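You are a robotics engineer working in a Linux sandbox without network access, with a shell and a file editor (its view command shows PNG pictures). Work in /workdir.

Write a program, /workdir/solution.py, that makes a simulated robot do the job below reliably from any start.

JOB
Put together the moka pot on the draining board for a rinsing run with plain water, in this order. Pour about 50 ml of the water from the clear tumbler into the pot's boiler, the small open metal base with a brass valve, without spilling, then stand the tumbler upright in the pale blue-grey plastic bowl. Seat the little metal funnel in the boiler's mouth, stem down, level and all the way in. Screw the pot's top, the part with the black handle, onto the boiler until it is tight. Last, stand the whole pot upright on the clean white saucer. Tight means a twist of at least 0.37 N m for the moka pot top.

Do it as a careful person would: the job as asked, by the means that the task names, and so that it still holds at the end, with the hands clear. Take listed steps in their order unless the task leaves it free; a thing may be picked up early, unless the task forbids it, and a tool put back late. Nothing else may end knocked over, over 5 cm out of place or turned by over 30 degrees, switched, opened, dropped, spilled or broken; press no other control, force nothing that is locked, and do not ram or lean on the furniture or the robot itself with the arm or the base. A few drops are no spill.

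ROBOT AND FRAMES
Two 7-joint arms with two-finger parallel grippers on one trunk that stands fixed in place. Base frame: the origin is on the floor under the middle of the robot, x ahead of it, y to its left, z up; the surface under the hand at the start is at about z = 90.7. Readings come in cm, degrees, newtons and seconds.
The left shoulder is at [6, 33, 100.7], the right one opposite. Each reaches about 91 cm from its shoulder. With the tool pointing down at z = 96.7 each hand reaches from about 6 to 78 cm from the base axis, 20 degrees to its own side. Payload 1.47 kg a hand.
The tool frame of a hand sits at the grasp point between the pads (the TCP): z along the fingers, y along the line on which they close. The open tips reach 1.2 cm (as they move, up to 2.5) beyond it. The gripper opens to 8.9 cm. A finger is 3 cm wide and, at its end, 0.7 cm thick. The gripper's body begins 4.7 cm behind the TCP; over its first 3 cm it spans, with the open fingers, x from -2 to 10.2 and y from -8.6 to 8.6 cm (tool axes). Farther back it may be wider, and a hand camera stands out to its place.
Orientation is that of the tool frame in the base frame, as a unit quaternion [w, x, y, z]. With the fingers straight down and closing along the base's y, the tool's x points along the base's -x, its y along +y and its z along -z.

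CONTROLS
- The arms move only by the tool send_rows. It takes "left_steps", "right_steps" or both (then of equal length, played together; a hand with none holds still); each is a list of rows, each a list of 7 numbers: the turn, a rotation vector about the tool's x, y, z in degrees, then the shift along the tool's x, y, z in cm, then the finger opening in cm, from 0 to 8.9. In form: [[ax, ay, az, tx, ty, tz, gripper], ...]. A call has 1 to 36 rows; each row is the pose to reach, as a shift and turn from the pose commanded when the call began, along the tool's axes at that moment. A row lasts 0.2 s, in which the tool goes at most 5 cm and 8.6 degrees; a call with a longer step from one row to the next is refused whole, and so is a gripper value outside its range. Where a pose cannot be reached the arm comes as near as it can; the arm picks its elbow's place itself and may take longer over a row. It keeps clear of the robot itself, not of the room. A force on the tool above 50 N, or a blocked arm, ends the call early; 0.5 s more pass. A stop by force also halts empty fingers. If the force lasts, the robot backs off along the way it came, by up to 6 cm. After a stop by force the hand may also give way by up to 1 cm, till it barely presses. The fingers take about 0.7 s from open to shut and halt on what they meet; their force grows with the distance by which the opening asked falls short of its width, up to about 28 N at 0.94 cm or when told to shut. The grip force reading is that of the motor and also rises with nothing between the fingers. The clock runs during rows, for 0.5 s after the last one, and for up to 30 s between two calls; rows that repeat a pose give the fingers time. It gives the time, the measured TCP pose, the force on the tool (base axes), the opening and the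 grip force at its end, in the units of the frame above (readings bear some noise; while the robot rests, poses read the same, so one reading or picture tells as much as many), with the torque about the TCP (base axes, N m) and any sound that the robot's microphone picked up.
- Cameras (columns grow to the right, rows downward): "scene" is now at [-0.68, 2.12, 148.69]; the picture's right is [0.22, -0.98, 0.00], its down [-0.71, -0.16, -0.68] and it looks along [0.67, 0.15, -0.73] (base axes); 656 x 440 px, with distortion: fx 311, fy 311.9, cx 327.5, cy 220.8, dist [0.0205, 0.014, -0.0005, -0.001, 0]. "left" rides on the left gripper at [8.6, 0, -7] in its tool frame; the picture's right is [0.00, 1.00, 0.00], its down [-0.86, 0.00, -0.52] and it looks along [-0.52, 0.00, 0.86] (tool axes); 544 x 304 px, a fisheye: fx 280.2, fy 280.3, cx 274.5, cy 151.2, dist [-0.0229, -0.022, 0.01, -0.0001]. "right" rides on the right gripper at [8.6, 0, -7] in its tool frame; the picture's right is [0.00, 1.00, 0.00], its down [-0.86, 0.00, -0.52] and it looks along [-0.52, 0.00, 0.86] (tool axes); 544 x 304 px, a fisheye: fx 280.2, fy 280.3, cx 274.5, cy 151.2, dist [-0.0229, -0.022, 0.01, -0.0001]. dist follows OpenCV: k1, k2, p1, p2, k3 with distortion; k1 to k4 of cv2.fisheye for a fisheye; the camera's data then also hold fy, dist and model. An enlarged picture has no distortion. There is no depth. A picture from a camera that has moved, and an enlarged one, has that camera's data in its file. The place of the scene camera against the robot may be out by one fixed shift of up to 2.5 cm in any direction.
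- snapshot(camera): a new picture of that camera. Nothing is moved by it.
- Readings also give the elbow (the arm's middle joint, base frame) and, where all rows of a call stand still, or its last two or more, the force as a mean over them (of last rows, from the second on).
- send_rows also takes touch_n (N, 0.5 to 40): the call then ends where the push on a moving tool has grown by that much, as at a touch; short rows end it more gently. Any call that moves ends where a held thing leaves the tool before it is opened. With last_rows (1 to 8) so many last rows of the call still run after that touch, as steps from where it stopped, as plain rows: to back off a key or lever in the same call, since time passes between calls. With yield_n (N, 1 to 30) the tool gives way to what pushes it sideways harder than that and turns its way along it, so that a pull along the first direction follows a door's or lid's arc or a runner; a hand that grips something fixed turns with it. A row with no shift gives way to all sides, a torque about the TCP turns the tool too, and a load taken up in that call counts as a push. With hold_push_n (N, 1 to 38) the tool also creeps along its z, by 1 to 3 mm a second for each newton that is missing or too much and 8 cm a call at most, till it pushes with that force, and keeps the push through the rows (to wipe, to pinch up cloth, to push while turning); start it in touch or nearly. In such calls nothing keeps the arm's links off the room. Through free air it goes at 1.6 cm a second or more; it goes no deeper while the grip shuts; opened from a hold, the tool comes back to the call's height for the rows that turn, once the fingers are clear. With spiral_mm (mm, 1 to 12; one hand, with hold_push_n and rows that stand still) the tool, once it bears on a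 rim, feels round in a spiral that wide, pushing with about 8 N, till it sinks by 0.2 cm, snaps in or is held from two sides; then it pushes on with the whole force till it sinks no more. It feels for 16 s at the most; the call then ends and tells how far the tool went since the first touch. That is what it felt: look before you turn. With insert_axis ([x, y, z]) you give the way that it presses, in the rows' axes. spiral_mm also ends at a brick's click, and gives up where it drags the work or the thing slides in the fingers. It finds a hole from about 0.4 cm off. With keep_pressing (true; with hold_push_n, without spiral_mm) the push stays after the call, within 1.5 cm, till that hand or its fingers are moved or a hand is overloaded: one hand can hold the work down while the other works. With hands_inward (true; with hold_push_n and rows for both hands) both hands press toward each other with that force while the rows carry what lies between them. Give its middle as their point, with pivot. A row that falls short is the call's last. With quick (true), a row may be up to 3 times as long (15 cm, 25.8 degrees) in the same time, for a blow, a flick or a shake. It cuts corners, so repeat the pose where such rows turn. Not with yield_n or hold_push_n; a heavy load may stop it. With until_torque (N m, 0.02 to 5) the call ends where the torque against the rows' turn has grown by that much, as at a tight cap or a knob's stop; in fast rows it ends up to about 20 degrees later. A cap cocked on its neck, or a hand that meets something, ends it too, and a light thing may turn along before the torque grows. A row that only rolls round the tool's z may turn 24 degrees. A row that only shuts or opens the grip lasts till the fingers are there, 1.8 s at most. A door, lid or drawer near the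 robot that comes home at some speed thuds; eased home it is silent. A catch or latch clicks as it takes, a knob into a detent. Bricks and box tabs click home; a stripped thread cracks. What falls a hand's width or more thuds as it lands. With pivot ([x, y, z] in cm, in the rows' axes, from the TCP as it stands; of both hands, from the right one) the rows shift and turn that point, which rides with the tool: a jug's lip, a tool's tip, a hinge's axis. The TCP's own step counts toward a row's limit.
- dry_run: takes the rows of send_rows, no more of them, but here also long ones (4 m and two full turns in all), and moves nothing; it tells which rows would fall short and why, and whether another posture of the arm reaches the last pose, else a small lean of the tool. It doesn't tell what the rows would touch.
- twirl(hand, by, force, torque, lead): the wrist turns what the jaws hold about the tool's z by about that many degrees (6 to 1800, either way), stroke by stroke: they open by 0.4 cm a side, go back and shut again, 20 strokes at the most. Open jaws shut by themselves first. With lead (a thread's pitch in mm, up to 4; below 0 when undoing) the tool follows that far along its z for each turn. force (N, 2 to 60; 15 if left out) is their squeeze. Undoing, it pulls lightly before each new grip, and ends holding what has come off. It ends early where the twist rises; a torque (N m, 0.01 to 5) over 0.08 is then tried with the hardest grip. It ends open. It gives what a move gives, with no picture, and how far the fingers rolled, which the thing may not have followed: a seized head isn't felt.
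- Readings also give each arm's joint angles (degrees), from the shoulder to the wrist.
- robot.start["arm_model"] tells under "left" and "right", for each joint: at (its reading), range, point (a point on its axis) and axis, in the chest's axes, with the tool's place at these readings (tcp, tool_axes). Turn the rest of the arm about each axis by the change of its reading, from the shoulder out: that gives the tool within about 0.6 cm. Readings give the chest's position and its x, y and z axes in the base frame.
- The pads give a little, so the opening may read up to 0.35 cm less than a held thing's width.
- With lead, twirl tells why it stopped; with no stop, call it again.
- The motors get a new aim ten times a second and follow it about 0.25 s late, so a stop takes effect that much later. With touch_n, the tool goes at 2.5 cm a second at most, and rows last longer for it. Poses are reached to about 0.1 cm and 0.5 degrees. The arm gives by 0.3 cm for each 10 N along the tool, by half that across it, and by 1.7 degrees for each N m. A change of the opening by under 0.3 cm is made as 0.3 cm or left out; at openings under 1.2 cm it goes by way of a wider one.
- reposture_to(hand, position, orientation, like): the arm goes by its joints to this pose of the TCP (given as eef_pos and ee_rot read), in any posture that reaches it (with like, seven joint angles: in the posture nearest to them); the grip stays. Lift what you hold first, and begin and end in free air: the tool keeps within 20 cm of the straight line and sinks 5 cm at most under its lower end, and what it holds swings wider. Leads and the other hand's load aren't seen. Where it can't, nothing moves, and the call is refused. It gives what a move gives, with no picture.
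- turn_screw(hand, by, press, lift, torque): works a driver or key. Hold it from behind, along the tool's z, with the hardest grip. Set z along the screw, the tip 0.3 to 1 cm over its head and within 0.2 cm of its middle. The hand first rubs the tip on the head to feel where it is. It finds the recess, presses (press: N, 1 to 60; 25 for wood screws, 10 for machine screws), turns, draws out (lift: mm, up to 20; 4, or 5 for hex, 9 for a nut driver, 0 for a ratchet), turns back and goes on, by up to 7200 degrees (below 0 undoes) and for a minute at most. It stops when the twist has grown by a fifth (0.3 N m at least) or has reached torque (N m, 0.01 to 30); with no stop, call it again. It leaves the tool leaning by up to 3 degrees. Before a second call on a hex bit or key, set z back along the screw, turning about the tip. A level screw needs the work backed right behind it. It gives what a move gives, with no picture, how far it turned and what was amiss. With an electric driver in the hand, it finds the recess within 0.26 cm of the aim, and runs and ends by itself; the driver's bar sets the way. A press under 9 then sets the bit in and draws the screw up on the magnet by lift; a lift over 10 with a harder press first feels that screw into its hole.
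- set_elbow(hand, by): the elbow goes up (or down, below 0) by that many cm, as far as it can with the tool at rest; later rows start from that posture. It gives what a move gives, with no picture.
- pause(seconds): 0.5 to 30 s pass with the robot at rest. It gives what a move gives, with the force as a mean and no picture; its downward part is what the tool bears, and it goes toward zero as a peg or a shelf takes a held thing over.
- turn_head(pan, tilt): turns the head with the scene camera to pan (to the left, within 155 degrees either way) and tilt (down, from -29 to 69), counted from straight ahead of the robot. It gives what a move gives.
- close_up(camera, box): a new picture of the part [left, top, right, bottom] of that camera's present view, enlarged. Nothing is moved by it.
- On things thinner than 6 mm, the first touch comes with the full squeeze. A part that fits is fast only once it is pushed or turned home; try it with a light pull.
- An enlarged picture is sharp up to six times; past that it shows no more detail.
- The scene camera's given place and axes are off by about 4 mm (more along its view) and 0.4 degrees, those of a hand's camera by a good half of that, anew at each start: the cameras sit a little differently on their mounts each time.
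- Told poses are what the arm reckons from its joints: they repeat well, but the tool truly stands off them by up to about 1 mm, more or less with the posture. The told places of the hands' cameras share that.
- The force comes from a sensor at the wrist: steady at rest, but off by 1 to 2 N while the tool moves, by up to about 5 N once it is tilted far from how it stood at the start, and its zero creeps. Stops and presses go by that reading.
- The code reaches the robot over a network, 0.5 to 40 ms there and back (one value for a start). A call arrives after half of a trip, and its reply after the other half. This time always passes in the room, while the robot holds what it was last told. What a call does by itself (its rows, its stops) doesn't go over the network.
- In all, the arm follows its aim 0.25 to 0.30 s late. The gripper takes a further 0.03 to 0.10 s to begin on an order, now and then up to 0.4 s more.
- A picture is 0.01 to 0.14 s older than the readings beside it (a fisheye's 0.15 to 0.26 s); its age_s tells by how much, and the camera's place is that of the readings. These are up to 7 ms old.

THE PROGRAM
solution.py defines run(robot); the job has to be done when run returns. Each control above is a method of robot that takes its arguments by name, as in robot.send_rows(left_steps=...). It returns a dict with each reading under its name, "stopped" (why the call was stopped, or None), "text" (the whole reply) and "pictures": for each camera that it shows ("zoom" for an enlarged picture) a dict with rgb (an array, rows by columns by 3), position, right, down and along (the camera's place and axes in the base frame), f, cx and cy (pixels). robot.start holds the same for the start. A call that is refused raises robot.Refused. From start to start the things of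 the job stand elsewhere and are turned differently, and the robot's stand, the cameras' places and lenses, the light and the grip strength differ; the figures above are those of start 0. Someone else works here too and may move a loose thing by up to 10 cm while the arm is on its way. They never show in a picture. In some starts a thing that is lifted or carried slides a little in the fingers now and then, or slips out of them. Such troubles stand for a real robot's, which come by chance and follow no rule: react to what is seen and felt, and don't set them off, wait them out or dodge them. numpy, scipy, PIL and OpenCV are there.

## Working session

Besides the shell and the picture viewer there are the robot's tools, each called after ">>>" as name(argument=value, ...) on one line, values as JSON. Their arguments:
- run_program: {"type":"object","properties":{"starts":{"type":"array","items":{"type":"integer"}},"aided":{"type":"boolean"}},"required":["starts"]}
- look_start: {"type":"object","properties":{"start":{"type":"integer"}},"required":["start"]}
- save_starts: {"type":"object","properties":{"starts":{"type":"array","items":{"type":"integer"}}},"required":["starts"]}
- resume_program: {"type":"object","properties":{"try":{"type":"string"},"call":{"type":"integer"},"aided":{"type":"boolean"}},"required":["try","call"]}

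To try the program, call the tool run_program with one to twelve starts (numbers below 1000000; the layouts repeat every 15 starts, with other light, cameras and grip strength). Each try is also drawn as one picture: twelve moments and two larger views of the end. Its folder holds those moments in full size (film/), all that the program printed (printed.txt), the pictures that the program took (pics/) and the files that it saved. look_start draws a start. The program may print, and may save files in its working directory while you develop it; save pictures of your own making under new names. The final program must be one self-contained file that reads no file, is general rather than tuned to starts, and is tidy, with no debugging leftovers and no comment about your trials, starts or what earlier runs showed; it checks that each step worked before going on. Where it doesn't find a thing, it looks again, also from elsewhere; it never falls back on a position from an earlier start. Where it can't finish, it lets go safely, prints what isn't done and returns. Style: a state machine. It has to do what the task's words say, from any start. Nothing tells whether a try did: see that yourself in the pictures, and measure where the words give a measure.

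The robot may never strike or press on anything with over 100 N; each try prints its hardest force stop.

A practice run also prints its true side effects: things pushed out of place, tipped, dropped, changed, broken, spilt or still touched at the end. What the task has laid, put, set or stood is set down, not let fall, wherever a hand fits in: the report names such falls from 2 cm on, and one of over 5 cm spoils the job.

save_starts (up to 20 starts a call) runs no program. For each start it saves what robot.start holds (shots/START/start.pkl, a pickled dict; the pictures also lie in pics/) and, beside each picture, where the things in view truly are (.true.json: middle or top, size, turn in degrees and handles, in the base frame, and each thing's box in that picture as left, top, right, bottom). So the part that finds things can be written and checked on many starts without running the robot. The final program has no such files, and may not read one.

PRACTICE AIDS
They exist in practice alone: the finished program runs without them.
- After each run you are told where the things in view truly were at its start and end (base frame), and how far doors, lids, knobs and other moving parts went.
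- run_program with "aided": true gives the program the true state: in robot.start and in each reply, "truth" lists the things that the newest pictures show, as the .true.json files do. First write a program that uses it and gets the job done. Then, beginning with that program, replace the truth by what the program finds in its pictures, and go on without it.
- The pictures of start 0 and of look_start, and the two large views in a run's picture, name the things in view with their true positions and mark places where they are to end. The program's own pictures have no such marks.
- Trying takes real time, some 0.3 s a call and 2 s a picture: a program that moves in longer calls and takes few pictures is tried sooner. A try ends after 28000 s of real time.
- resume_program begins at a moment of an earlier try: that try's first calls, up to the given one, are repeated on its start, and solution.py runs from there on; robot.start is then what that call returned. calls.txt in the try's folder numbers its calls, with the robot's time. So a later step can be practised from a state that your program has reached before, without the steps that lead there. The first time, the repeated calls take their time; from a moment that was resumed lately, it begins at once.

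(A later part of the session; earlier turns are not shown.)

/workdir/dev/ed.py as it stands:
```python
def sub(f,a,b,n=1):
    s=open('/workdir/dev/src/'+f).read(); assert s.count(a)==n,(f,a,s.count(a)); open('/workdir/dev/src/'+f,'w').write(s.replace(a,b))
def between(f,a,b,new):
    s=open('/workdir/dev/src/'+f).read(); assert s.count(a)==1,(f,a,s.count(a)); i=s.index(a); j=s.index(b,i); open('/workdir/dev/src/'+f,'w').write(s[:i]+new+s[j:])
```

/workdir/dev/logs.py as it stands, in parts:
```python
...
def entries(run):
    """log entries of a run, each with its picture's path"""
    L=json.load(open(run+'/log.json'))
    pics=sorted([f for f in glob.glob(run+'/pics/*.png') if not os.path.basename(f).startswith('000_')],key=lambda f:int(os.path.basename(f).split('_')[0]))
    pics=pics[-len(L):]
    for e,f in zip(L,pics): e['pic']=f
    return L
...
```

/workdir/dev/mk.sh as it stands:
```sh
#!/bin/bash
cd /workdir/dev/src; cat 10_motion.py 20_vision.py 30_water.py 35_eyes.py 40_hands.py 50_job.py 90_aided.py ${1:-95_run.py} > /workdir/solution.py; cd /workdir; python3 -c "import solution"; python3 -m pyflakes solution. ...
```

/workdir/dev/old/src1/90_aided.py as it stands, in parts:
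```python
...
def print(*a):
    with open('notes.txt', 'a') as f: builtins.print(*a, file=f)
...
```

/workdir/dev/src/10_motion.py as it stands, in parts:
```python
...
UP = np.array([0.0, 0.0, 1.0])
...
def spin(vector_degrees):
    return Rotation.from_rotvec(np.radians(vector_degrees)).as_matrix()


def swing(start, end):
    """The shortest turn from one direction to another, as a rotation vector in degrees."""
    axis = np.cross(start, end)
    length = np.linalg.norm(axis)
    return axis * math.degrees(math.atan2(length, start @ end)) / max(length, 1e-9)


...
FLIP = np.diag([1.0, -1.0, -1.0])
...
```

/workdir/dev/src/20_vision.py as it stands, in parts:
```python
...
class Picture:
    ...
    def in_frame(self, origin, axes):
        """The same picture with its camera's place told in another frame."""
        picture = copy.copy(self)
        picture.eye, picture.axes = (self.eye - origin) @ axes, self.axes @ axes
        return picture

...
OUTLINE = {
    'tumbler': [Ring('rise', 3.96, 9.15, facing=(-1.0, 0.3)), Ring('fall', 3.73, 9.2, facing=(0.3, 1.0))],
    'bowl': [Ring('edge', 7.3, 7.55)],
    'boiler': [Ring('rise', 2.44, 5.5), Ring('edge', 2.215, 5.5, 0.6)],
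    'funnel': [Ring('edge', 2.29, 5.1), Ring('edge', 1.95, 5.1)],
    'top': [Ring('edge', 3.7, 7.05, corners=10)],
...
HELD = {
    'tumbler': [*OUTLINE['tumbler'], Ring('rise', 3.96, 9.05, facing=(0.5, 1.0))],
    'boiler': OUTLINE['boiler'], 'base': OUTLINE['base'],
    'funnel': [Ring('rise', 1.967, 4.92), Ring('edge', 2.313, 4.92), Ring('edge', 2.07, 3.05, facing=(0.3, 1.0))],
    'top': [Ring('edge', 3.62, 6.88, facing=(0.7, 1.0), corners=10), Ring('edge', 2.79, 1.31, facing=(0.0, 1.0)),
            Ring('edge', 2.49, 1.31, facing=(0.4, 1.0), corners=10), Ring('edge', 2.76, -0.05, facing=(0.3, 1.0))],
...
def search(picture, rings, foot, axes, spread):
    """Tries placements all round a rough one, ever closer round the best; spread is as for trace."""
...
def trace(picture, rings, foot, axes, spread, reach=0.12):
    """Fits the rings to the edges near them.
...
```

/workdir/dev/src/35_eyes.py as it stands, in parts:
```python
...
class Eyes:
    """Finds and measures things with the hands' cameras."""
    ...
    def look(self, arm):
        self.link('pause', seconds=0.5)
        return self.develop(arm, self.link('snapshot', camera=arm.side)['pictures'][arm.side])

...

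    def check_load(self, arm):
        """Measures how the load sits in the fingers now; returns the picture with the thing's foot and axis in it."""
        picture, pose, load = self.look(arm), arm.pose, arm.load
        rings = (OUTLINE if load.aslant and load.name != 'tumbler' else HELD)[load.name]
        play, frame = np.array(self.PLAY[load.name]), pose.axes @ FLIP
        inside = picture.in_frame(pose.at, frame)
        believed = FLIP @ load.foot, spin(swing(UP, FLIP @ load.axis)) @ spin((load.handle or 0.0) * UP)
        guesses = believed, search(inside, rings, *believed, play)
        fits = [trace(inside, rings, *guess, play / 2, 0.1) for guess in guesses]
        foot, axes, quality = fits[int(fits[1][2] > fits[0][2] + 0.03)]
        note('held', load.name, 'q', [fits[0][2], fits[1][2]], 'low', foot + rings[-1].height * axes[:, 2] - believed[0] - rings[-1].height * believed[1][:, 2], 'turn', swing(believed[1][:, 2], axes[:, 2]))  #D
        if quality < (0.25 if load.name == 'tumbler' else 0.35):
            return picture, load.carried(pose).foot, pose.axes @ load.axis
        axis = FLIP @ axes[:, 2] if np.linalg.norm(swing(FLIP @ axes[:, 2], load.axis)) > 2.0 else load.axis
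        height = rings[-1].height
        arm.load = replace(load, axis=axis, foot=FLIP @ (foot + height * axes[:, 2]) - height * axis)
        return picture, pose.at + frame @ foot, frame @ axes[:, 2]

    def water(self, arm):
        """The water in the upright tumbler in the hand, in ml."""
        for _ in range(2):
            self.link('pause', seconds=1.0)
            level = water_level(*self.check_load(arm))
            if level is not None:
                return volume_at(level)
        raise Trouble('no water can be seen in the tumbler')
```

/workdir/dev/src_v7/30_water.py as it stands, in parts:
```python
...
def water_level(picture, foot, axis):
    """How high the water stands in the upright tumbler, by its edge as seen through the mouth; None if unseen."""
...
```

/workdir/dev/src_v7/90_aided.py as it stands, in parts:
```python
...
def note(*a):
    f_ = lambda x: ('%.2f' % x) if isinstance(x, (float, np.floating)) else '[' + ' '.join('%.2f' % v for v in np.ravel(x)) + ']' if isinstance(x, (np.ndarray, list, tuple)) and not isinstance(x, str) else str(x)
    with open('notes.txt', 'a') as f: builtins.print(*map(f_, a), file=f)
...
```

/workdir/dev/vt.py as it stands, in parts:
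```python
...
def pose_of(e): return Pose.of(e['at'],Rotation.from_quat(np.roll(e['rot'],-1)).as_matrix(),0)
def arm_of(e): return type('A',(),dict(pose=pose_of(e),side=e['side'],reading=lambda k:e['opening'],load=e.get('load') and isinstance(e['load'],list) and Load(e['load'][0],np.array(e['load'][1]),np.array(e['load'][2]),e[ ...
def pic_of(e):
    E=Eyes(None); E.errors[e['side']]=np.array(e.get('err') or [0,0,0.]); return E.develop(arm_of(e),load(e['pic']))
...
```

```bash
cd /workdir; python3 - <<'P'
import json,glob
import numpy as np
for r in sorted(glob.glob('runs/03[5-7]_*')+glob.glob('runs/040_*')):
    try: D=[json.loads(l) for l in open(r+'/calls.jsonl')]
    except Exception: continue
    D=[d for d in D if 'left_eef_pos' in d]
    o=r[5:]
    for side in ('left','right'):
        J=np.array([d[side+'_joint angles'] for d in D])
        o+='  '+side[0]+' '+' '.join('%d..%d'%(J[:,k].min(),J[:,k].max()) for k in (0,1,2,4,5))
    print(o, sum(d['c']=='set_elbow' for d in D))
P
```

```text
035_start42  l 17..45 -54..-36 -36..19 -32..-14 52..118  r -61..62 -83..48 -47..46 -29..80 33..107 9
036_start18  l -27..76 -59..-27 -42..27 -37..26 53..123  r -174..60 -74..54 -40..175 -51..55 65..126 11
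036_start20  l 4..49 -50..2 -37..18 -31..0 57..120  r -22..90 -64..55 -67..35 -55..88 1..138 23
036_start27  l -6..175 -51..83 -170..22 -24..58 51..115  r -43..82 -65..45 -36..66 -63..96 21..140 30
036_start44  l -11..174 -53..83 -165..23 -30..61 51..119  r -29..78 -60..44 -36..47 -35..2 46..121 23
037_start75  l -22..94 -82..53 -67..10 -22..120 -5..113  r -43..58 -53..44 -28..38 -25..36 66..113 20
037_start76  l -15..93 -108..27 -80..21 -38..117 33..117  r -17..62 -52..44 -26..37 -33..25 63..110 6
037_start77  l -18..86 -95..34 -72..23 -35..118 43..117  r -15..50 -52..42 -24..49 -31..21 67..109 10
037_start78  l -23..95 -82..30 -69..14 -18..120 -5..121  r -18..44 -51..42 -25..67 -38..22 66..109 4
037_start79  l -17..128 -82..38 -106..22 -28..119 -6..113  r -134..94 -74..46 -77..143 -29..74 25..118 8
037_start80  l -16..94 -82..36 -77..23 -28..118 -5..117  r -61..62 -52..38 -27..43 -20..46 64..110 12
037_start81  l -24..91 -102..38 -70..22 -33..120 4..113  r -33..48 -53..46 -28..48 -31..22 64..112 10
037_start82  l -38..72 -107..20 -69..31 -32..121 49..113  r -72..74 -67..42 -33..53 -32..61 67..127 11
037_start83  l -42..37 -85..14 -69..38 -11..121 47..118  r -18..48 -52..49 -31..46 -30..24 67..112 8
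037_start84  l -12..50 -78..39 -69..41 -36..113 22..121  r -25..67 -70..38 -37..58 -33..18 50..120 26
037_start85  l -20..94 -82..38 -72..20 -15..119 -5..109  r -20..41 -53..14 -22..26 -22..24 63..119 8
037_start86  l -18..94 -100..41 -73..23 -45..119 -5..116  r -39..82 -59..48 -74..46 -24..60 45..111 16
040_start87  l -21..94 -103..34 -70..14 -31..119 -5..111  r -48..66 -51..44 -38..49 -21..26 65..117 9
040_start88  l -42..59 -87..34 -70..39 -26..121 41..109  r -89..51 -58..32 -11..54 -26..42 64..124 7
040_start89  l -11..175 -53..-15 -117..23 -54..11 67..117  r 2..65 -49..46 -24..55 -37..0 65..109 5
040_start90  l -17..94 -82..50 -74..20 -16..118 -6..110  r -55..53 -53..44 -26..42 -23..42 67..110 20
040_start91  l -57..42 -93..28 -71..45 -26..124 49..109  r -32..63 -53..43 -26..42 -25..33 64..110 5
040_start92  l -29..46 -70..33 -66..28 -16..120 42..110  r -10..52 -53..39 -27..45 -32..18 66..110 9
040_start93  l -14..94 -90..30 -73..22 -28..117 -5..123  r -167..45 -56..57 0..153 -39..55 67..130 7
040_start94  l -23..151 -99..35 -148..23 -54..120 -3..126  r -46..49 -50..41 -17..82 -41..37 65..108 6
040_start95  l -20..94 -82..36 -75..19 -14..119 -6..115  r -31..64 -53..36 -24..48 -29..30 64..113 6
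040_start96  l -25..71 -97..38 -71..24 -28..120 48..111  r -51..55 -52..45 -31..60 -29..28 64..119 8
040_start97  l -22..54 -98..18 -70..20 -24..119 49..109  r -59..72 -58..43 -34..43 -29..53 66..115 9
040_start99  l -22..72 -61..46 -61..53 -19..119 27..112  r -15..50 -55..50 -34..59 -32..15 67..114 17
```

```bash
cd /workdir; python3 - <<'P'
import json,pickle,glob
import numpy as np
for l in open('runs/040_start89/calls.jsonl'):
    d=json.loads(l)
    if d['n']<=53 and 'left_eef_pos' in d and d['c']!='pause':
        print(d['n'],d['c'],d['o'],d['left_eef_pos'],d['left_joint angles'],d['left_elbow'])
for r,side in (('036_start27','left'),('036_start44','left'),('036_start18','right'),('040_start93','right'),('040_start94','left'),('037_start79','right')):
    print(r)
    D=[d for d in map(json.loads,open('runs/%s/calls.jsonl'%r)) if 'left_eef_pos' in d and d['c']!='pause']
    big=[abs(d[side+'_joint angles'][2])>90 for d in D]
    for i,d in enumerate(D):
        if i+1<len(D) and (big[i]!=big[i+1] or big[i]!=big[i-1]): print('  ',d['n'],d['c'],d[side+'_eef_pos'],d[side+'_joint angles'],d[side+'_elbow'])
P
```

```text
1 send_rows {} [37.03, 17.07, 130.0] [-11.3, -53.0, 23.6, 117.0, 11.4, 67.2, 11.3] [-13.71, 26.9, 122.19]
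2 set_elbow {'hand': 'left', 'by': 30.0} [37.03, 17.06, 130.02] [36.3, -43.4, 4.7, 116.1, -26.1, 71.6, 40.9] [-7.41, 42.3, 125.61]
3 send_rows {} [37.02, 17.04, 130.02] [36.2, -43.4, 4.8, 116.1, -26.0, 71.6, 40.8] [-7.41, 42.3, 125.61]
6 send_rows {} [37.02, 17.04, 130.02] [36.2, -43.4, 4.8, 116.1, -26.0, 71.6, 40.8] [-7.41, 42.3, 125.61]
11 send_rows {} [37.02, 17.04, 130.02] [36.2, -43.4, 4.8, 116.1, -26.0, 71.6, 40.8] [-7.41, 42.3, 125.61]
12 send_rows {} [37.01, 17.04, 130.02] [36.2, -43.4, 4.8, 116.1, -26.0, 71.6, 40.8] [-7.41, 42.3, 125.61]
13 send_rows {} [37.02, 17.05, 130.02] [36.2, -43.4, 4.8, 116.1, -26.0, 71.6, 40.8] [-7.41, 42.3, 125.61]
14 send_rows {} [37.02, 17.04, 130.02] [36.2, -43.4, 4.8, 116.1, -26.0, 71.6, 40.8] [-7.41, 42.3, 125.61]
17 send_rows {} [37.02, 17.04, 130.02] [36.2, -43.4, 4.8, 116.1, -26.0, 71.6, 40.8] [-7.41, 42.3, 125.61]
22 send_rows {} [29.82, 49.94, 121.97] [41.2, -44.4, -35.7, 97.9, -27.2, 117.3, -9.2] [-5.09, 46.8, 124.6]
23 send_rows {} [30.04, 50.03, 121.98] [42.6, -44.0, -36.5, 97.2, -27.5, 117.9, -8.8] [-4.6, 47.0, 124.71]
24 send_rows {} [30.04, 49.99, 122.02] [42.6, -44.0, -36.3, 97.2, -27.6, 117.9, -8.9] [-4.71, 47.0, 124.69]
25 send_rows {} [30.05, 49.99, 122.02] [42.6, -44.0, -36.3, 97.2, -27.6, 117.9, -8.9] [-4.71, 47.0, 124.69]
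26 send_rows {} [30.05, 49.99, 122.02] [42.6, -44.0, -36.3, 97.2, -27.6, 117.9, -8.9] [-4.71, 47.0, 124.69]
27 set_elbow {'hand': 'right', 'by': 30.0} [30.04, 50.0, 122.02] [42.6, -44.0, -36.3, 97.2, -27.6, 117.9, -8.9] [-4.71, 47.0, 124.69]
31 set_elbow {'hand': 'right', 'by': 30.0} [30.04, 49.99, 122.02] [42.6, -44.0, -36.3, 97.2, -27.6, 117.9, -8.9] [-4.71, 47.0, 124.69]
32 send_rows {} [30.05, 49.99, 122.02] [42.5, -44.0, -36.3, 97.2, -27.6, 117.9, -8.9] [-4.71, 47.0, 124.69]
33 set_elbow {'hand': 'right', 'by': 30.0} [30.04, 49.99, 122.02] [42.5, -44.0, -36.3, 97.2, -27.6, 117.9, -8.9] [-4.71, 47.0, 124.69]
37 set_elbow {'hand': 'right', 'by': 30.0} [30.04, 49.99, 122.02] [42.5, -44.0, -36.3, 97.2, -27.6, 117.9, -8.9] [-4.71, 47.0, 124.69]
38 send_rows {} [30.06, 50.04, 121.99] [42.5, -44.0, -36.3, 97.2, -27.7, 117.8, -9.0] [-4.71, 47.0, 124.69]
39 send_rows {} [30.05, 50.05, 122.0] [42.5, -44.0, -36.3, 97.2, -27.7, 117.8, -9.0] [-4.71, 47.0, 124.69]
40 send_rows {} [54.1, 13.31, 102.97] [139.3, -23.1, -104.0, 95.9, -23.1, 79.2, -77.6] [18.89, 37.39, 127.09]
41 send_rows {} [54.21, 13.33, 103.09] [139.6, -23.4, -104.2, 95.5, -23.2, 79.5, -77.6] [19.1, 37.4, 127.11]
45 send_rows {} [51.29, 7.17, 103.22] [155.1, -15.8, -117.6, 95.8, -14.2, 77.0, 104.1] [17.31, 33.1, 128.18]
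46 send_rows {} [51.09, 6.98, 103.11] [155.0, -15.7, -117.4, 96.2, -14.0, 76.7, 104.3] [17.22, 33.1, 128.32]
47 send_rows {} [51.2, 7.11, 103.13] [155.4, -16.1, -117.5, 95.7, -14.7, 77.3, 104.1] [17.51, 33.1, 128.2]
51 send_rows {} [51.19, 7.11, 103.12] [155.5, -16.1, -117.5, 95.7, -14.7, 77.3, 104.1] [17.51, 33.1, 128.2]
52 send_rows {} [48.39, -6.72, 104.86] [175.6, -52.7, -89.6, 72.0, -54.1, 101.1, 82.1] [29.58, 29.51, 118.48]
036_start27
   1 send_rows [37.0, 17.0, 130.01] [-6.4, -51.7, 22.2, 117.5, 7.0, 66.2, 15.2] [-13.59, 28.79, 122.7]
   44 send_rows [46.75, -6.96, 103.28] [91.3, 33.8, -67.1, 80.4, 31.0, 85.8, 74.4] [10.39, 14.89, 123.9]
   45 send_rows [29.67, 49.9, 122.1] [112.5, 29.9, -161.3, 99.6, 9.7, 108.9, -57.7] [3.59, 22.8, 128.59]
   209 set_elbow [37.04, 16.99, 129.95] [173.2, 52.0, -157.6, 117.7, 7.4, 66.0, 14.7] [-13.7, 28.61, 122.62]
   210 send_rows [32.2, -17.23, 104.47] [107.6, 30.8, -63.6, 79.6, 27.5, 86.4, -95.5] [5.3, 15.39, 124.7]
   220 send_rows [32.22, -17.25, 111.46] [100.6, 32.0, -62.1, 64.0, 28.0, 98.5, -93.8] [7.31, 14.81, 124.3]
   221 send_rows [30.25, 50.03, 122.08] [112.8, 29.1, -160.8, 99.1, 9.5, 108.4, -57.4] [3.81, 23.19, 128.69]
036_start44
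   1 send_rows [37.0, 17.0, 130.0] [-11.2, -53.0, 23.7, 117.0, 11.4, 67.2, 11.8] [-13.69, 26.89, 122.2]
   39 send_rows [29.99, 49.98, 121.97] [46.2, -45.9, -36.8, 96.9, -29.2, 119.5, -6.9] [-4.3, 48.3, 124.09]
   40 send_rows [54.32, 14.16, 103.16] [134.9, -30.1, -95.8, 95.5, -30.3, 82.2, -72.5] [20.4, 40.11, 125.82]
036_start18
   22 send_rows [36.97, -17.03, 129.97] [2.3, -49.3, 19.1, 117.7, -0.4, 65.8, 20.8] [-13.0, -32.09, 123.61]
   23 send_rows [33.75, 20.53, 103.04] [-80.4, -39.5, 118.9, 69.1, 33.7, 89.6, 75.5] [7.09, -11.9, 121.7]
   92 send_rows [51.18, -16.61, 100.93] [-61.4, 25.4, 94.1, 107.7, -26.2, 75.9, -38.4] [16.4, -41.2, 127.3]
   95 send_rows [51.96, -12.73, 99.79] [-48.3, 25.1, 84.4, 104.7, -26.3, 74.2, -32.5] [18.5, -39.2, 127.0]
   103 send_rows [51.92, -12.79, 106.76] [-48.4, 22.3, 86.7, 94.9, -22.7, 83.8, -35.2] [17.51, -38.08, 127.69]
   104 send_rows [29.97, -49.89, 122.26] [-125.5, 50.2, 143.5, 95.8, -33.5, 123.4, -0.7] [-3.01, -51.0, 122.69]
   217 send_rows [51.48, -16.69, 100.97] [-58.9, 33.2, 96.0, 106.4, -33.8, 79.8, -39.9] [18.5, -43.59, 125.5]
   220 send_rows [52.0, -12.77, 99.79] [-48.8, 30.8, 88.0, 104.0, -31.7, 76.9, -28.9] [19.9, -41.0, 125.8]
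   227 send_rows [52.01, -12.77, 106.73] [-47.6, 27.9, 89.9, 93.8, -27.9, 86.4, -31.6] [19.1, -39.61, 126.59]
   228 send_rows [29.85, -49.92, 121.99] [-124.3, 51.7, 143.6, 96.4, -34.0, 123.7, 0.7] [-2.89, -51.6, 122.21]
   292 send_rows [51.3, -16.67, 100.97] [-57.3, 42.5, 100.2, 106.1, -41.9, 84.8, -29.4] [20.71, -46.33, 122.92]
   293 set_elbow [51.26, -16.65, 100.91] [-63.4, 9.3, 87.6, 109.0, -9.7, 70.8, -53.0] [12.89, -35.09, 129.59]
040_start93
   1 send_rows [38.34, -7.98, 117.17] [37.5, -10.1, 0.2, 93.9, 0.0, 96.1, -142.3] [6.0, -33.0, 130.5]
   169 send_rows [29.97, -50.07, 122.0] [-37.7, -27.0, 1.4, 99.8, 0.6, 107.2, -46.1] [-0.7, -27.59, 129.21]
   170 send_rows [34.76, 15.74, 103.08] [-71.9, -33.3, 111.5, 82.4, 31.0, 85.0, -19.1] [5.1, -14.69, 124.1]
   248 send_rows [42.46, 5.66, 101.33] [-73.3, -24.9, 107.3, 96.2, 24.0, 76.5, 36.9] [6.81, -18.41, 126.59]
   249 send_rows [42.51, 5.82, 101.24] [-69.4, -44.8, 89.1, 93.7, 44.5, 87.2, 132.3] [3.7, -11.9, 121.52]
   254 send_rows [42.45, 5.64, 105.62] [-72.1, -42.2, 88.4, 86.7, 42.4, 93.6, 133.9] [4.99, -12.7, 122.5]
   255 send_rows [42.48, 5.65, 105.66] [-97.0, -13.6, 138.0, 89.1, 9.0, 80.9, -169.1] [10.81, -22.8, 128.29]
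   265 send_rows [42.78, 5.6, 101.02] [-69.6, -39.1, 93.6, 94.9, 39.0, 83.0, 27.3] [4.42, -13.6, 123.2]
   266 send_rows [42.64, 5.61, 100.94] [-71.0, -55.4, 81.5, 93.1, 54.7, 94.5, 127.0] [3.19, -8.92, 118.0]
   270 send_rows [42.69, 5.68, 105.58] [-74.4, -51.6, 81.0, 85.1, 52.0, 100.3, 129.3] [4.99, -10.01, 119.51]
   271 send_rows [42.61, 5.65, 105.51] [-84.2, -18.0, 121.0, 89.1, 15.6, 81.7, -100.5] [9.29, -20.99, 127.7]
   281 send_rows [42.99, 5.66, 101.12] [-73.1, -30.3, 102.9, 94.7, 30.1, 79.1, -26.7] [6.3, -16.39, 125.4]
   282 send_rows [42.89, 5.45, 101.09] [-70.4, -44.1, 89.8, 93.9, 44.6, 87.1, 48.1] [4.11, -12.02, 121.7]
   291 send_rows [42.91, 5.64, 104.06] [-72.7, -54.1, 79.8, 88.6, 53.8, 97.9, 127.9] [3.99, -9.3, 118.62]
   292 set_elbow [42.9, 5.62, 104.02] [-87.6, -15.6, 126.9, 92.4, 12.2, 77.4, 153.2] [9.7, -21.9, 128.11]
040_start94
   59 send_rows [56.08, 33.21, 97.88] [75.3, -28.2, -90.0, 132.6, 57.1, 43.5, -118.6] [7.61, 47.7, 126.49]
   60 send_rows [56.08, 33.33, 97.85] [75.4, -27.8, -90.2, 132.2, 56.3, 44.0, -118.3] [7.61, 47.6, 126.58]
   78 send_rows [60.26, 26.53, 95.33] [97.2, -33.9, -99.0, 129.1, 62.3, 30.5, -122.1] [13.3, 49.21, 124.59]
   79 send_rows [38.0, 12.58, 104.9] [52.5, -45.8, -41.5, 155.2, 49.1, 43.9, -100.6] [-2.41, 49.59, 123.99]
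   104 send_rows [37.89, 12.63, 104.75] [51.9, -45.5, -41.0, 155.1, 48.7, 44.3, -100.4] [-2.5, 49.4, 124.11]
   105 send_rows [60.61, 27.08, 96.19] [111.2, -40.6, -114.3, 109.0, 33.6, 58.2, -111.2] [17.91, 50.62, 121.5]
   160 send_rows [52.66, 11.36, 109.92] [143.7, -20.8, -103.9, 85.4, -20.3, 89.3, 14.3] [18.4, 35.69, 127.62]
   161 send_rows [29.91, 50.0, 121.98] [60.9, -54.1, -36.3, 95.4, -36.3, 126.6, 4.1] [-1.61, 53.09, 121.29]
037_start79
   1 send_rows [28.69, -14.27, 127.95] [49.8, -20.0, -6.5, 82.5, -2.5, 117.5, -137.5] [3.1, -37.32, 129.99]
   259 send_rows [45.07, -27.24, 98.87] [-40.4, -21.6, 43.1, 128.7, 16.1, 68.1, -14.1] [2.8, -25.6, 129.41]
   261 send_rows [34.98, 7.31, 105.13] [-50.6, -23.8, 90.4, 98.5, 24.2, 81.8, 29.7] [2.5, -20.5, 127.52]
   323 send_rows [38.78, 7.43, 101.29] [-62.7, -32.5, 96.0, 97.4, 32.1, 80.4, 31.5] [3.21, -16.2, 125.11]
   324 send_rows [38.78, 7.56, 101.22] [-64.2, -51.3, 82.8, 95.0, 50.7, 92.6, 128.6] [0.89, -10.5, 119.59]
   327 send_rows [38.83, 7.37, 105.49] [-65.9, -48.4, 81.2, 89.0, 48.0, 97.2, 130.2] [1.99, -11.39, 120.81]
   328 send_rows [38.79, 7.39, 105.45] [-85.9, -11.9, 131.3, 92.3, 9.0, 80.1, -168.6] [9.21, -23.29, 128.61]
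   337 send_rows [39.0, 7.52, 100.96] [-63.2, -40.8, 90.4, 96.4, 40.9, 84.9, 25.7] [2.1, -13.48, 122.9]
   338 send_rows [38.93, 7.33, 100.83] [-64.5, -57.0, 78.7, 96.2, 56.1, 95.3, 124.9] [0.32, -9.09, 117.5]
   343 send_rows [38.94, 7.35, 105.55] [-67.6, -53.2, 77.7, 88.1, 52.7, 101.0, 127.5] [1.99, -10.01, 119.11]
   344 send_rows [38.96, 7.34, 105.61] [-74.7, -16.6, 116.1, 91.5, 15.3, 81.5, -101.9] [7.8, -21.5, 128.1]
   352 send_rows [39.29, 7.41, 100.97] [-64.0, -27.9, 100.0, 98.7, 28.3, 76.7, -27.3] [4.31, -17.71, 126.2]
   353 send_rows [39.17, 7.31, 100.89] [-62.3, -43.6, 87.7, 97.3, 43.4, 85.3, 47.5] [1.32, -12.81, 122.09]
   361 send_rows [39.13, 7.3, 103.79] [-65.7, -54.1, 78.3, 91.7, 52.9, 97.5, 126.8] [1.2, -9.8, 118.8]
   362 set_elbow [39.14, 7.33, 103.78] [-72.9, -16.1, 115.5, 95.4, 14.1, 77.2, 151.4] [7.52, -21.8, 128.19]
```

```bash
cd /workdir; python3 - <<'P'
import json,glob,re
import numpy as np
for r in sorted(glob.glob('runs/03[5-7]_*')+glob.glob('runs/040_*')):
    try: D=[json.loads(l) for l in open(r+'/calls.jsonl')]
    except Exception: continue
    N=open(r+'/notes.txt').read().split('\n')
    st=[(l.split()[1],int(l.split()[-1])) for l in N if l.startswith('==')]
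    p=[n for s,n in st if s=='pour']; e=[n for s,n in st if s=='stow_tumbler']
    if not p or not e: continue
    o=[d['left_opening'] for d in D if p[0]-4<=d['n']<=e[0]+3 and 'left_opening' in d and d['left_opening']<8.5]
    runs=[o[0]]+[b for a,b in zip(o,o[1:]) if abs(a-b)>0.005]
    i0=[i for i,l in enumerate(N) if l.startswith('== pour')][0]; i1=[i for i,l in enumerate(N) if l.startswith('== stow')][0]
    q=[max(map(float,re.search(r'q \[(.*?)\]',l).group(1).split())) for l in N[i0:i1] if l.startswith('held tumbler')]
    print(r[5:],runs[:12],q)
P
```

```text
037_start75 [7.48] [0.55, 0.42, 0.54, 0.54]
037_start76 [7.32] [0.53, 0.44, 0.5, 0.51]
037_start77 [7.49] [0.52, 0.41, 0.51, 0.51]
037_start78 [7.4] [0.54, 0.44, 0.54, 0.54]
037_start79 [7.39, 7.31] [0.51, 0.41, 0.5, 0.5]
037_start80 [7.44] [0.6, 0.52, 0.59, 0.59]
037_start81 [7.36] [0.53, 0.46, 0.51, 0.5]
037_start82 [7.45] [0.44, 0.42, 0.47, 0.49, 0.4, 0.48, 0.47]
037_start83 [7.37] [0.59, 0.39, 0.59, 0.59]
037_start84 [7.45] [0.56, 0.5, 0.55, 0.54]
037_start85 [7.47] [0.54, 0.45, 0.5, 0.5]
037_start86 [7.31] [0.55, 0.44, 0.53, 0.54]
040_start87 [7.49, 7.45] [0.64, 0.45, 0.59, 0.59]
040_start88 [7.44, 7.32] [0.49, 0.49, 0.56, 0.57]
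040_start90 [7.49, 7.45] [0.51, 0.44, 0.49, 0.5, 0.47, 0.51, 0.52]
040_start91 [7.32, 7.52, 7.4] [0.49, 0.2, 0.12, 0.21, 0.61, 0.62, 0.51]
040_start92 [7.47] [0.58, 0.49, 0.56, 0.56]
040_start93 [7.44] [0.61, 0.49, 0.58, 0.58]
040_start94 [7.36] [0.65, 0.54, 0.62, 0.61]
040_start95 [7.48] [0.53, 0.46, 0.53, 0.53]
040_start96 [7.35] [0.54, 0.42, 0.49, 0.51]
040_start97 [7.4] [0.46, 0.45, 0.48, 0.49]
040_start99 [7.45] [0.49, 0.44, 0.49, 0.49]
```

```bash
cd /workdir; awk '/== pour/{p=1} /== take_funnel/{p=0} p' runs/040_start91/notes.txt | cut -c1-170 | head -60; echo; awk '/== pour/{p=1} /== stow/{p=0} p' runs/040_start88/notes.txt | cut -c1-170 | head -30; grep -n "def search" -A32 dev/src/20_vision.py; grep -n "^HELD" -A12 dev/src/20_vision.py
```

```text
== pour 94.80 call 71
held tumbler q [0.49 0.48] low [-0.01 0.04 -0.08] turn [-0.02 -1.21 0.05]
level 0.28 3.87
held tumbler q [0.07 0.20] low [0.38 0.01 -0.37] turn [-0.13 -7.52 0.26]
HAND ready tumbler [-2.22 0.04 0.46] tilt 58 expected 48 w 7.52 t 112.10 call 82
outline boiler 0.40
spot boiler 0.84 [0.04 0.16]
HAND poured tumbler [-2.20 0.03 0.46] tilt 58 expected 48 w 7.52 t 121.20 call 87
held tumbler q [0.06 0.12] low [0.09 0.03 -0.31] turn [-0.39 -12.01 0.82]
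level 0.13 7.32
POUR -70.59 full 98.6 first 47.8 last 69.9 poured -135.5 level 22.8 up 66.0 None
== pour 128.90 call 92
held tumbler q [0.04 0.21] low [-0.17 0.04 -0.37] turn [0.12 -16.37 -0.35]
level 0.11 7.35
held tumbler q [0.06 0.61] low [-1.89 0.02 -1.26] turn [-0.07 5.56 0.19]
HAND ready tumbler [-0.09 0.08 -0.31] tilt 18 expected 17 w 7.52 t 139.20 call 103
outline boiler 0.47
spot boiler 0.76 [0.04 -0.20]
TROUBLE send_rows was refused: row 31 steps farther than a row can; nothing moved
== recover 140.30 call 109
== clear_way 144.40 call 111
held tumbler q [0.62 0.62] low [-0.07 0.03 -0.05] turn [0.02 0.67 -0.06]
HAND hover tumbler [-0.01 0.05 -0.37] tilt 2 expected 0 w 7.52 t 157.90 call 122
lower tumbler 0.04
spot boiler 0.85 [0.16 0.04]
fit boiler 0.93 [-0.15 -0.04 -0.11]
MEASURE boiler left [-0.03 0.01 -0.07] None 
== take_tumbler 171.30 call 130
spot tumbler 0.97 [-0.08 0.52]
fit tumbler 0.92 [0.03 -0.11 -0.04]
MEASURE tumbler left [0.13 -0.09 -0.07] None 
outline tumbler 0.68
HAND lifted tumbler [0.03 0.06 -0.11] tilt 0 expected 0 w 7.40 t 193.80 call 151
== pour 193.80 call 151
held tumbler q [0.51 0.51] low [-0.01 0.02 -0.12] turn [0.05 -0.99 -0.11]
level 0.23 1.53
== stow_tumbler 196.40 call 154
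held tumbler q [0.51 0.57] low [0.06 0.02 -0.18] turn [-0.01 1.01 0.02]
HAND hover tumbler [-0.05 0.07 -0.36] tilt 0 expected 0 w 7.40 t 206.50 call 166
lower tumbler -0.06
spot bowl 0.77 [0.28 0.40]
fit bowl 0.58 [0.15 -0.00 -0.07]
MEASURE bowl left [0.06 -0.04 -0.12] None 
spot tumbler 0.97 [-0.08 0.40]
fit tumbler 0.88 [-0.04 -0.12 0.00]
MEASURE tumbler left [0.05 -0.02 -0.07] None 
outline tumbler 0.91
HAND lifted tumbler [-0.00 -0.01 -0.07] tilt 0 expected 0 w 7.75 t 234.50 call 190
spot bowl 0.75 [0.04 0.28]
fit bowl 0.54 [-0.01 -0.31 -0.15]
MEASURE bowl left [0.12 -0.03 -0.05] None 
held tumbler q [0.23 0.25] low [-0.20 0.04 -0.53] turn [4.05 2.60 -1.08]
HAND hover tumbler [0.08 -0.10 0.59] tilt 3 expected 0 w 7.75 t 247.20 call 202
lower tumbler 0.90
spot tumbler 0.65 [0.52 0.40]
fit tumbler 0.83 [-0.20 -0.07 0.08]
MEASURE tumbler left [0.12 -0.11 -0.15] None 
spot bowl 0.68 [-0.08 0.04]
fit bowl 0.56 [0.06 -0.11 -0.04]
MEASURE bowl left [0.12 -0.10 -0.12] None 

== pour 98.10 call 72
held tumbler q [0.43 0.49] low [-0.08 0.07 -0.10] turn [0.01 0.21 -0.03]
level 0.30 3.42
held tumbler q [0.41 0.49] low [-0.01 -0.10 -0.17] turn [0.36 0.14 -0.81]
HAND ready tumbler [-0.08 0.04 -0.11] tilt 53 expected 51 w 7.32 t 119.70 call 85
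outline boiler 0.45
spot boiler 0.79 [-0.20 0.04]
HAND poured tumbler [-0.14 0.02 -0.16] tilt 53 expected 52 w 7.32 t 128.80 call 90
held tumbler q [0.56 0.56] low [-0.09 0.05 0.02] turn [0.34 0.04 -0.76]
level 0.24 1.83
POUR -94.27 full 80.9 first 51.4 last 74.9 poured 56.3 level 66.1 up 66.0 None
== pour 137.40 call 96
held tumbler q [0.57 0.56] low [-0.00 -0.01 -0.00] turn [0.34 0.02 -0.77]
level 0.24 1.83
198:def search(picture, rings, foot, axes, spread):
199-    """Tries placements all round a rough one, ever closer round the best; spread is as for trace."""
200-    pivot, spread = rings[0].height * UP, np.asarray(spread)
201-    points, normals, signs = visible(rings, 48, (picture.eye - foot) @ axes)
202-    random, kept = np.random.default_rng(0), np.zeros((1, 6))
203-    for blur, step in ((4.0, 1.0), (3.0, 0.4), (2.0, 0.2), (1.5, 0.1)):
204-        trials = np.vstack([kept, random.choice(kept, 3000) + step * random.normal(size=(3000, 6))])
205-        turned = (spin(trials[:, 3:] * spread[3:]) @ axes).transpose(0, 2, 1)
206-        feet = foot + axes @ pivot + trials[:, :3] * spread[:3] - pivot @ turned
207-        scores = agreement(picture, picture.slopes(blur), feet[:, None] + points @ turned,
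208-                           np.cross(UP, normals) @ turned, signs).mean(1) - 0.01 * (trials ** 2).sum(1)
209-        kept = trials[np.argsort(-scores)[:40]]
210-    return feet[scores.argmax()], turned[scores.argmax()].T
211-
212-
213-def trace(picture, rings, foot, axes, spread, reach=0.12):
214-    """Fits the rings to the edges near them.
215-
216-    spread is how far x, y, z (cm) and the turns about them (degrees) may be off.
217-    Returns the foot, the axes and the share of the outline that lies on edges.
218-    """
219-    pivot, spread = rings[0].height * UP, np.asarray(spread, float)
220-    points, normals, signs = visible(rings, 120, (picture.eye - foot) @ axes)
221-    points, signs = points - pivot, signs[:, None]
222-
223-    def placed(change):
224-        turned = spin(change[3:] * spread[3:]) @ axes
225-        return foot + axes @ pivot + change[:3] * spread[:3], turned
226-
227-    change = np.zeros(6)
228-    for window in (reach, 0.75 * reach, 0.5 * reach, 0.5 * reach):
229-        middle, turned = placed(change)
230-        at, out = middle + points @ turned.T, normals @ turned.T
123:HELD = {
124-    'tumbler': [*OUTLINE['tumbler'], Ring('rise', 3.96, 9.05, facing=(0.5, 1.0))],
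125-    'boiler': OUTLINE['boiler'], 'base': OUTLINE['base'],
126-    'funnel': [Ring('rise', 1.967, 4.92), Ring('edge', 2.313, 4.92), Ring('edge', 2.07, 3.05, facing=(0.3, 1.0))],
127-    'top': [Ring('edge', 3.62, 6.88, facing=(0.7, 1.0), corners=10), Ring('edge', 2.79, 1.31, facing=(0.0, 1.0)),
128-            Ring('edge', 2.49, 1.31, facing=(0.4, 1.0), corners=10), Ring('edge', 2.76, -0.05, facing=(0.3, 1.0))],
129-}
130-SIGNS['base'] = SIGNS['boiler']
131-SIGNS['pot'], OUTLINE['pot'], HELD['pot'] = ([replace(ring, height=ring.height + TOP_SEAT) for ring in rings['top']]
132-                                             for rings in (SIGNS, OUTLINE, HELD))
133-
134-# Points (radius, height) on the top's handle.
135-HANDLE = ((4.6, 7.0), (5.0, 7.0), (5.4, 6.2), (5.7, 4.5))
```

```bash
cd /workdir/dev; cat logs.py; ls /tmp/*.py | tr '\n' ' '; grep -h "^held" ../runs/037_*/notes.txt ../runs/040_*/notes.txt | python3 -c "
import sys,re,collections
d=collections.defaultdict(list)
for l in sys.stdin:
    d[l.split()[1]].append(max(map(float,re.search(r'q \[(.*?)\]',l).group(1).split())))
for k,v in d.items(): print(k,sorted(v)[:30],len(v))
"
```

```text
import json,glob,os,re
def entries(run):
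    """log entries of a run, each with its picture's path"""
    L=json.load(open(run+'/log.json'))
    pics=sorted([f for f in glob.glob(run+'/pics/*.png') if not os.path.basename(f).startswith('000_')],key=lambda f:int(os.path.basename(f).split('_')[0]))
    pics=pics[-len(L):]
    for e,f in zip(L,pics): e['pic']=f
    return L
if __name__=='__main__':
    import sys
    for e in entries(sys.argv[1]):
        print(os.path.basename(e['pic']),e['tag'],e['side'],e['load'],e['at'],e['time'],[(t['name'][9:12],t['centre'],t['tilt']) for t in e['truth'] if t['name'] in('moka pot funnel','moka pot boiler')] if len(sys.argv)>2 else '')
/tmp/b1.py /tmp/e1.py /tmp/e2.py /tmp/e3.py /tmp/e4.py /tmp/f1.py /tmp/f2.py /tmp/f3.py /tmp/f4.py /tmp/f5.py /tmp/g1.py /tmp/h1.py /tmp/h2.py /tmp/h3.py /tmp/h4.py /tmp/h5.py /tmp/h6.py /tmp/h7.py /tmp/k.py /tmp/p1.py /tmp/p2.py /tmp/p3.py /tmp/p4.py /tmp/plan_steps.py /tmp/s1.py /tmp/t1.py /tmp/t2.py /tmp/t3.py /tmp/t4.py /tmp/t5.py /tmp/t6.py /tmp/t7.py /tmp/t8.py /tmp/t9.py /tmp/v1.py /tmp/v2.py /tmp/v3.py /tmp/v4.py /tmp/var.py tumbler [0.12, 0.19, 0.2, 0.21, 0.21, 0.21, 0.21, 0.21, 0.21, 0.21, 0.22, 0.23, 0.23, 0.23, 0.24, 0.24, 0.24, 0.24, 0.24, 0.25, 0.25, 0.28, 0.29, 0.29, 0.31, 0.32, 0.39, 0.4, 0.41, 0.41] 148
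funnel [0.48, 0.5, 0.55, 0.56, 0.59, 0.59, 0.59, 0.6, 0.61, 0.61, 0.61, 0.62, 0.62, 0.62, 0.63, 0.63, 0.63, 0.64, 0.64, 0.64, 0.64, 0.66, 0.7, 0.77] 24
top [0.49, 0.51, 0.52, 0.52, 0.54, 0.54, 0.54, 0.56, 0.57, 0.57, 0.58, 0.58, 0.58, 0.59, 0.6, 0.61, 0.61, 0.61, 0.61, 0.63, 0.66, 0.69] 22
pot [0.34, 0.42, 0.45, 0.46, 0.47, 0.48, 0.48, 0.49, 0.49, 0.49, 0.49, 0.51, 0.51, 0.52, 0.52, 0.53, 0.55, 0.55, 0.56, 0.56, 0.57, 0.57, 0.57, 0.58, 0.58, 0.58, 0.58, 0.58, 0.58, 0.59] 44
boiler [0.44, 0.45, 0.53, 0.55] 4
```

```bash
cd /workdir/dev; cat /tmp/h7.py | head -50; python3 - <<'P'
from ed import *
between('35_eyes.py','    def check_load(self, arm):','    def water(self, arm):','''    def check_load(self, arm):
        """Measures how the load sits in the fingers now; returns the picture, its foot and axis, or None if unseen."""
        picture, pose, load = self.look(arm), arm.pose, arm.load
        rings = (OUTLINE if load.aslant and load.name != 'tumbler' else HELD)[load.name]
        play, frame = np.array(self.PLAY[load.name]), pose.axes @ FLIP
        inside = picture.in_frame(pose.at, frame)
        believed = FLIP @ load.foot, spin(swing(UP, FLIP @ load.axis)) @ spin((load.handle or 0.0) * UP)
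        foot, axes, quality = trace(inside, rings, *believed, play / 2, 0.1)
        for times, gain in ((1, 0.03), (3, 0.12)):
            fit = trace(inside, rings, *search(inside, rings, *believed, times * play), play / 2, 0.1)
            note('held', load.name, times, 'q', [quality, fit[2]], 'low', fit[0] + rings[-1].height * fit[1][:, 2] - believed[0] - rings[-1].height * believed[1][:, 2], 'turn', swing(believed[1][:, 2], fit[1][:, 2]))  #D
            if fit[2] > quality + gain:
                foot, axes, quality = fit
            if quality > 0.35:
                break
        else:
            return None
        axis = FLIP @ axes[:, 2] if np.linalg.norm(swing(FLIP @ axes[:, 2], load.axis)) > 2.0 else load.axis
        height = rings[-1].height
        arm.load = replace(load, axis=axis, foot=FLIP @ (foot + height * axes[:, 2]) - height * axis)
        return picture, pose.at + frame @ foot, frame @ axes[:, 2]

''')
sub('35_eyes.py','''            level = water_level(*self.check_load(arm))
            if level is not None:''','''            seen = self.check_load(arm)
            level = seen and water_level(*seen)
            if level:''')
P
bash mk.sh
```

```text
exec(open('/workdir/dev/vt.py').read())
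sets={'old':OUTLINE['tumbler'],
 'a':[Ring('rise', 3.96, 9.15), Ring('fall', 3.73, 9.2, facing=(0.3, 1.0))],
 'b':[Ring('rise', 3.96, 9.15, facing=(-1,0.3)), Ring('rise', 3.96, 9.05, facing=(0.5,1)), Ring('fall', 3.73, 9.2, facing=(0.3, 1.0))],
 'c':[Ring('rise', 3.96, 9.15, facing=(-1,0.3)), Ring('rise', 3.96, 9.2, facing=(0.5,1)), Ring('fall', 3.73, 9.2, facing=(0.3, 1.0))]}
for run in ('025_start58','025_start49'):
    for e in entries('/workdir/runs/'+run):
        if e['tag']=='held' and e['load'][0]=='tumbler' and e['kind']=='snapshot':
            pic=pic_of(e); pose=pose_of(e); L=arm_of(e).load
            T=[t for t in e['truth'] if t['name']=='tumbler']
            if not T: continue
            c=np.array(T[0]['centre']); frame=pose.axes@FLIP
            inside=pic.in_frame(pose.at,frame); play=np.array(Eyes.PLAY['tumbler'])
            believed=FLIP@L.foot, spin(swing(UP,FLIP@L.axis))
            out=[]
            for k,rings in sets.items():
                fits=[trace(inside,rings,*s,play/2,0.1) for s in (believed,search(inside,rings,*believed,play))]
                foot,axes,q=fits[int(fits[1][2]>fits[0][2]+0.03)]
                out.append('%s q%.2f %s'%(k,q,pose.at+frame@(foot+4.6*axes[:,2])-c))
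            print(run[-2:],'p%3.0f'%pose.pitch,' | '.join(out))
```

```bash
cd /workdir/dev; cat vt.py; cat > /tmp/h8.py <<'P'
exec(open('/workdir/dev/vt.py').read())
import glob,time
for run in sorted(glob.glob('/workdir/runs/040_*')+glob.glob('/workdir/runs/037_*')):
    for e in entries(run):
        if e['tag']=='held' and e['load'][0]=='tumbler' and e['kind']=='snapshot' and (e['load'][2][0]<0.65 or run.endswith('91')):
            pic=pic_of(e); pose=pose_of(e); L=arm_of(e).load
            T=[t for t in e['truth'] if t['name']=='tumbler']
            if not T: continue
            c=np.array(T[0]['centre']); frame=pose.axes@FLIP
            inside=pic.in_frame(pose.at,frame); play=np.array(Eyes.PLAY['tumbler'])
            believed=FLIP@L.foot, spin(swing(UP,FLIP@L.axis)); rings=HELD['tumbler']
            fits=[trace(inside,rings,*s,play/2,0.1) for s in (believed,search(inside,rings,*believed,play),search(inside,rings,*believed,3*play))]
            print(run[-2:],e['n'],'p%3.0f'%pose.pitch,' | '.join('q%.2f %s'%(q,np.round(pose.at+frame@(foot+4.6*axes[:,2])-c,2)) for foot,axes,q in fits))
P
python3 /tmp/h8.py
```

```text
import sys,json,glob,os,time
sys.path.insert(0,'/workdir/dev')
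from logs import entries
from PIL import Image
src=''.join(open('/workdir/dev/src/'+f).read() for f in ('10_motion.py','20_vision.py','30_water.py','35_eyes.py','40_hands.py','50_job.py','90_aided.py'))
exec(src)
def note(*a): pass
def load(f):
    p=json.load(open(f.replace('.png','.json'))); p['rgb']=np.array(Image.open(f).convert('RGB')); return p
def pose_of(e): return Pose.of(e['at'],Rotation.from_quat(np.roll(e['rot'],-1)).as_matrix(),0)
def arm_of(e): return type('A',(),dict(pose=pose_of(e),side=e['side'],reading=lambda k:e['opening'],load=e.get('load') and isinstance(e['load'],list) and Load(e['load'][0],np.array(e['load'][1]),np.array(e['load'][2]),e['opening'],e['load'][3])))
def pic_of(e):
    E=Eyes(None); E.errors[e['side']]=np.array(e.get('err') or [0,0,0.]); return E.develop(arm_of(e),load(e['pic']))
def draw(pic,rings,foot,axes,img=None,col=(0,255,0)):
    if img is None: img=np.ascontiguousarray(np.clip(pic.rgb-8,0,255).astype(np.uint8))
    for r in rings:
        for u,v in pic.pixels(foot+r.points(60)[0]@axes.T):
            if abs(u)<2000 and abs(v)<2000: cv2.circle(img,(int(round(u)),int(round(v))),1,col,-1)
    return img
np.set_printoptions(precision=2,suppress=True,linewidth=200)
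def peaks(scores, low, cell, count):
    scores, found, gap = scores.copy(), [], round(2.0 / cell)
    for _ in range(count):
        i, j = np.unravel_index(scores.argmax(), scores.shape)
        found.append((float(scores[i, j]), np.asarray(low) + cell * np.array([i, j])))
        scores[max(0, i - gap):i + gap + 1, max(0, j - gap):j + gap + 1] = -1
    return found
75 154 p 15 q0.12 [-0.3   0.22 -0.25] | q0.23 [-0.01 -0.18 -1.02] | q0.21 [-0.11 -0.5  -1.24]
76 147 p 15 q0.16 [-0.58 -0.44 -0.47] | q0.24 [ 0.18  0.25 -1.  ] | q0.23 [ 1.74  1.21 -4.73]
77 184 p 15 q0.24 [ 0.02 -0.03 -0.1 ] | q0.23 [ 0.11  0.14 -0.94] | q0.21 [ 0.06  0.17 -1.03]
78 144 p 15 q0.21 [ 0.05  0.12 -0.15] | q0.20 [ 0.2   0.2  -0.94] | q0.23 [ 0.34 -0.3  -1.52]
79 140 p 15 q0.21 [-0.09 -0.07 -0.22] | q0.22 [-0.61  0.   -0.34] | q0.44 [ 1.4  -0.4  -5.14]
80 141 p 16 q0.21 [ 0.13  0.18 -0.12] | q0.21 [ 0.14  0.16 -1.08] | q0.27 [ 1.6   1.58 -2.88]
81 139 p 15 q0.21 [-0.23  0.19  0.05] | q0.19 [-0.12  0.19 -0.63] | q0.21 [ 0.26  0.72 -1.42]
82 166 p 15 q0.29 [-0.03 -0.   -0.2 ] | q0.29 [-0.06 -0.05 -0.17] | q0.15 [-0.52 -0.39 -1.08]
83 83 p  0 q0.12 [ 0.35 -0.04  0.16] | q0.21 [-0.33  0.09 -0.21] | q0.26 [ 0.2  -0.1   0.04]
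83 182 p 15 q0.30 [-0.33 -0.02 -0.05] | q0.22 [-0.67 -0.04 -0.36] | q0.23 [-0.29  0.13 -1.27]
84 168 p 25 q0.28 [-0.37  0.19 -0.19] | q0.16 [ 0.54 -0.81 -0.46] | q0.15 [ 0.11 -0.88 -4.38]
85 138 p 15 q0.26 [-0.01  0.24 -0.1 ] | q0.32 [ 0.47 -0.09 -0.74] | q0.21 [ 0.54  0.47 -1.15]
86 150 p 15 q0.19 [-0.12 -1.    0.18] | q0.24 [-0.15 -0.11 -0.12] | q0.20 [ 1.49  1.1  -3.06]
87 142 p 15 q0.22 [-0.12  0.18  0.02] | q0.24 [-0.19  0.4  -0.29] | q0.18 [-0.17  0.33 -1.62]
88 144 p 15 q0.23 [-0.07  0.43 -0.52] | q0.21 [ 0.3   0.13 -1.05] | q0.21 [-0.22 -0.12 -1.18]
90 175 p 15 q0.05 [-0.05  0.21  1.29] | q0.41 [ 0.07  0.04 -0.22] | q0.24 [-0.32  0.55 -0.5 ]
91 74 p 66 q0.49 [ 0.13 -0.14 -0.09] | q0.48 [ 0.13 -0.14 -0.1 ] | q0.52 [ 0.14 -0.16 -0.08]
91 80 p 18 q0.07 [ 0.71 -1.84  1.02] | q0.20 [ 0.97 -2.71  0.47] | q0.28 [ 0.17 -0.35 -0.48]
91 92 p 66 q0.06 [ 0.23 -0.21  2.21] | q0.12 [ 0.55 -1.5   2.22] | q0.59 [ 0.17 -0.25 -0.11]
91 95 p 66 q0.04 [ 0.11 -0.34  2.2 ] | q0.21 [ 0.74 -1.73  2.04] | q0.60 [ 0.18 -0.25 -0.11]
91 101 p 49 q0.06 [ 0.54 -1.21  1.87] | q0.61 [ 0.07 -0.22 -0.11] | q0.61 [ 0.07 -0.22 -0.11]
91 120 p 72 q0.62 [ 0.15 -0.26 -0.16] | q0.62 [ 0.15 -0.26 -0.16] | q0.62 [ 0.15 -0.26 -0.16]
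91 154 p 66 q0.51 [ 0.24 -0.16 -0.09] | q0.51 [ 0.24 -0.17 -0.09] | q0.55 [ 0.26 -0.19 -0.08]
91 162 p 66 q0.51 [ 0.2  -0.15 -0.1 ] | q0.57 [ 0.22 -0.17 -0.09] | q0.57 [ 0.22 -0.17 -0.09]
91 199 p 15 q0.23 [-0.49 -0.29  0.03] | q0.26 [-0.41 -0.6   0.21] | q0.20 [ 1.21  1.46 -2.97]
92 164 p 15 q0.14 [-0.17 -0.32 -0.21] | q0.23 [ 0.16  0.2  -0.98] | q0.25 [ 0.17  0.23 -0.97]
93 148 p 15 q0.19 [ 0.03  0.04 -0.01] | q0.17 [-0.26 -0.38 -1.2 ] | q0.19 [-0.11 -0.32 -1.4 ]
94 147 p 15 q0.29 [-0.22 -0.04 -0.17] | q0.27 [-0.63  0.03 -0.34] | q0.19 [ 0.41 -0.95 -1.41]
95 144 p 15 q0.06 [ 0.18 -0.17  0.75] | q0.21 [-0.33 -0.37 -0.3 ] | q0.23 [ 1.73  1.04 -2.59]
96 147 p 15 q0.18 [ 0.17 -0.79 -0.36] | q0.21 [ 0.08 -0.08 -0.87] | q0.20 [ 0.06 -0.09 -0.89]
97 140 p 15 q0.18 [-0.32 -0.7  -0.28] | q0.25 [-0.03  0.04 -0.19] | q0.29 [ 0.58  0.09 -0.92]
99 229 p 25 q0.24 [-0.13  0.29 -0.27] | q0.15 [ 0.89 -1.02 -0.57] | q0.29 [ 1.44  0.06 -3.45]
```

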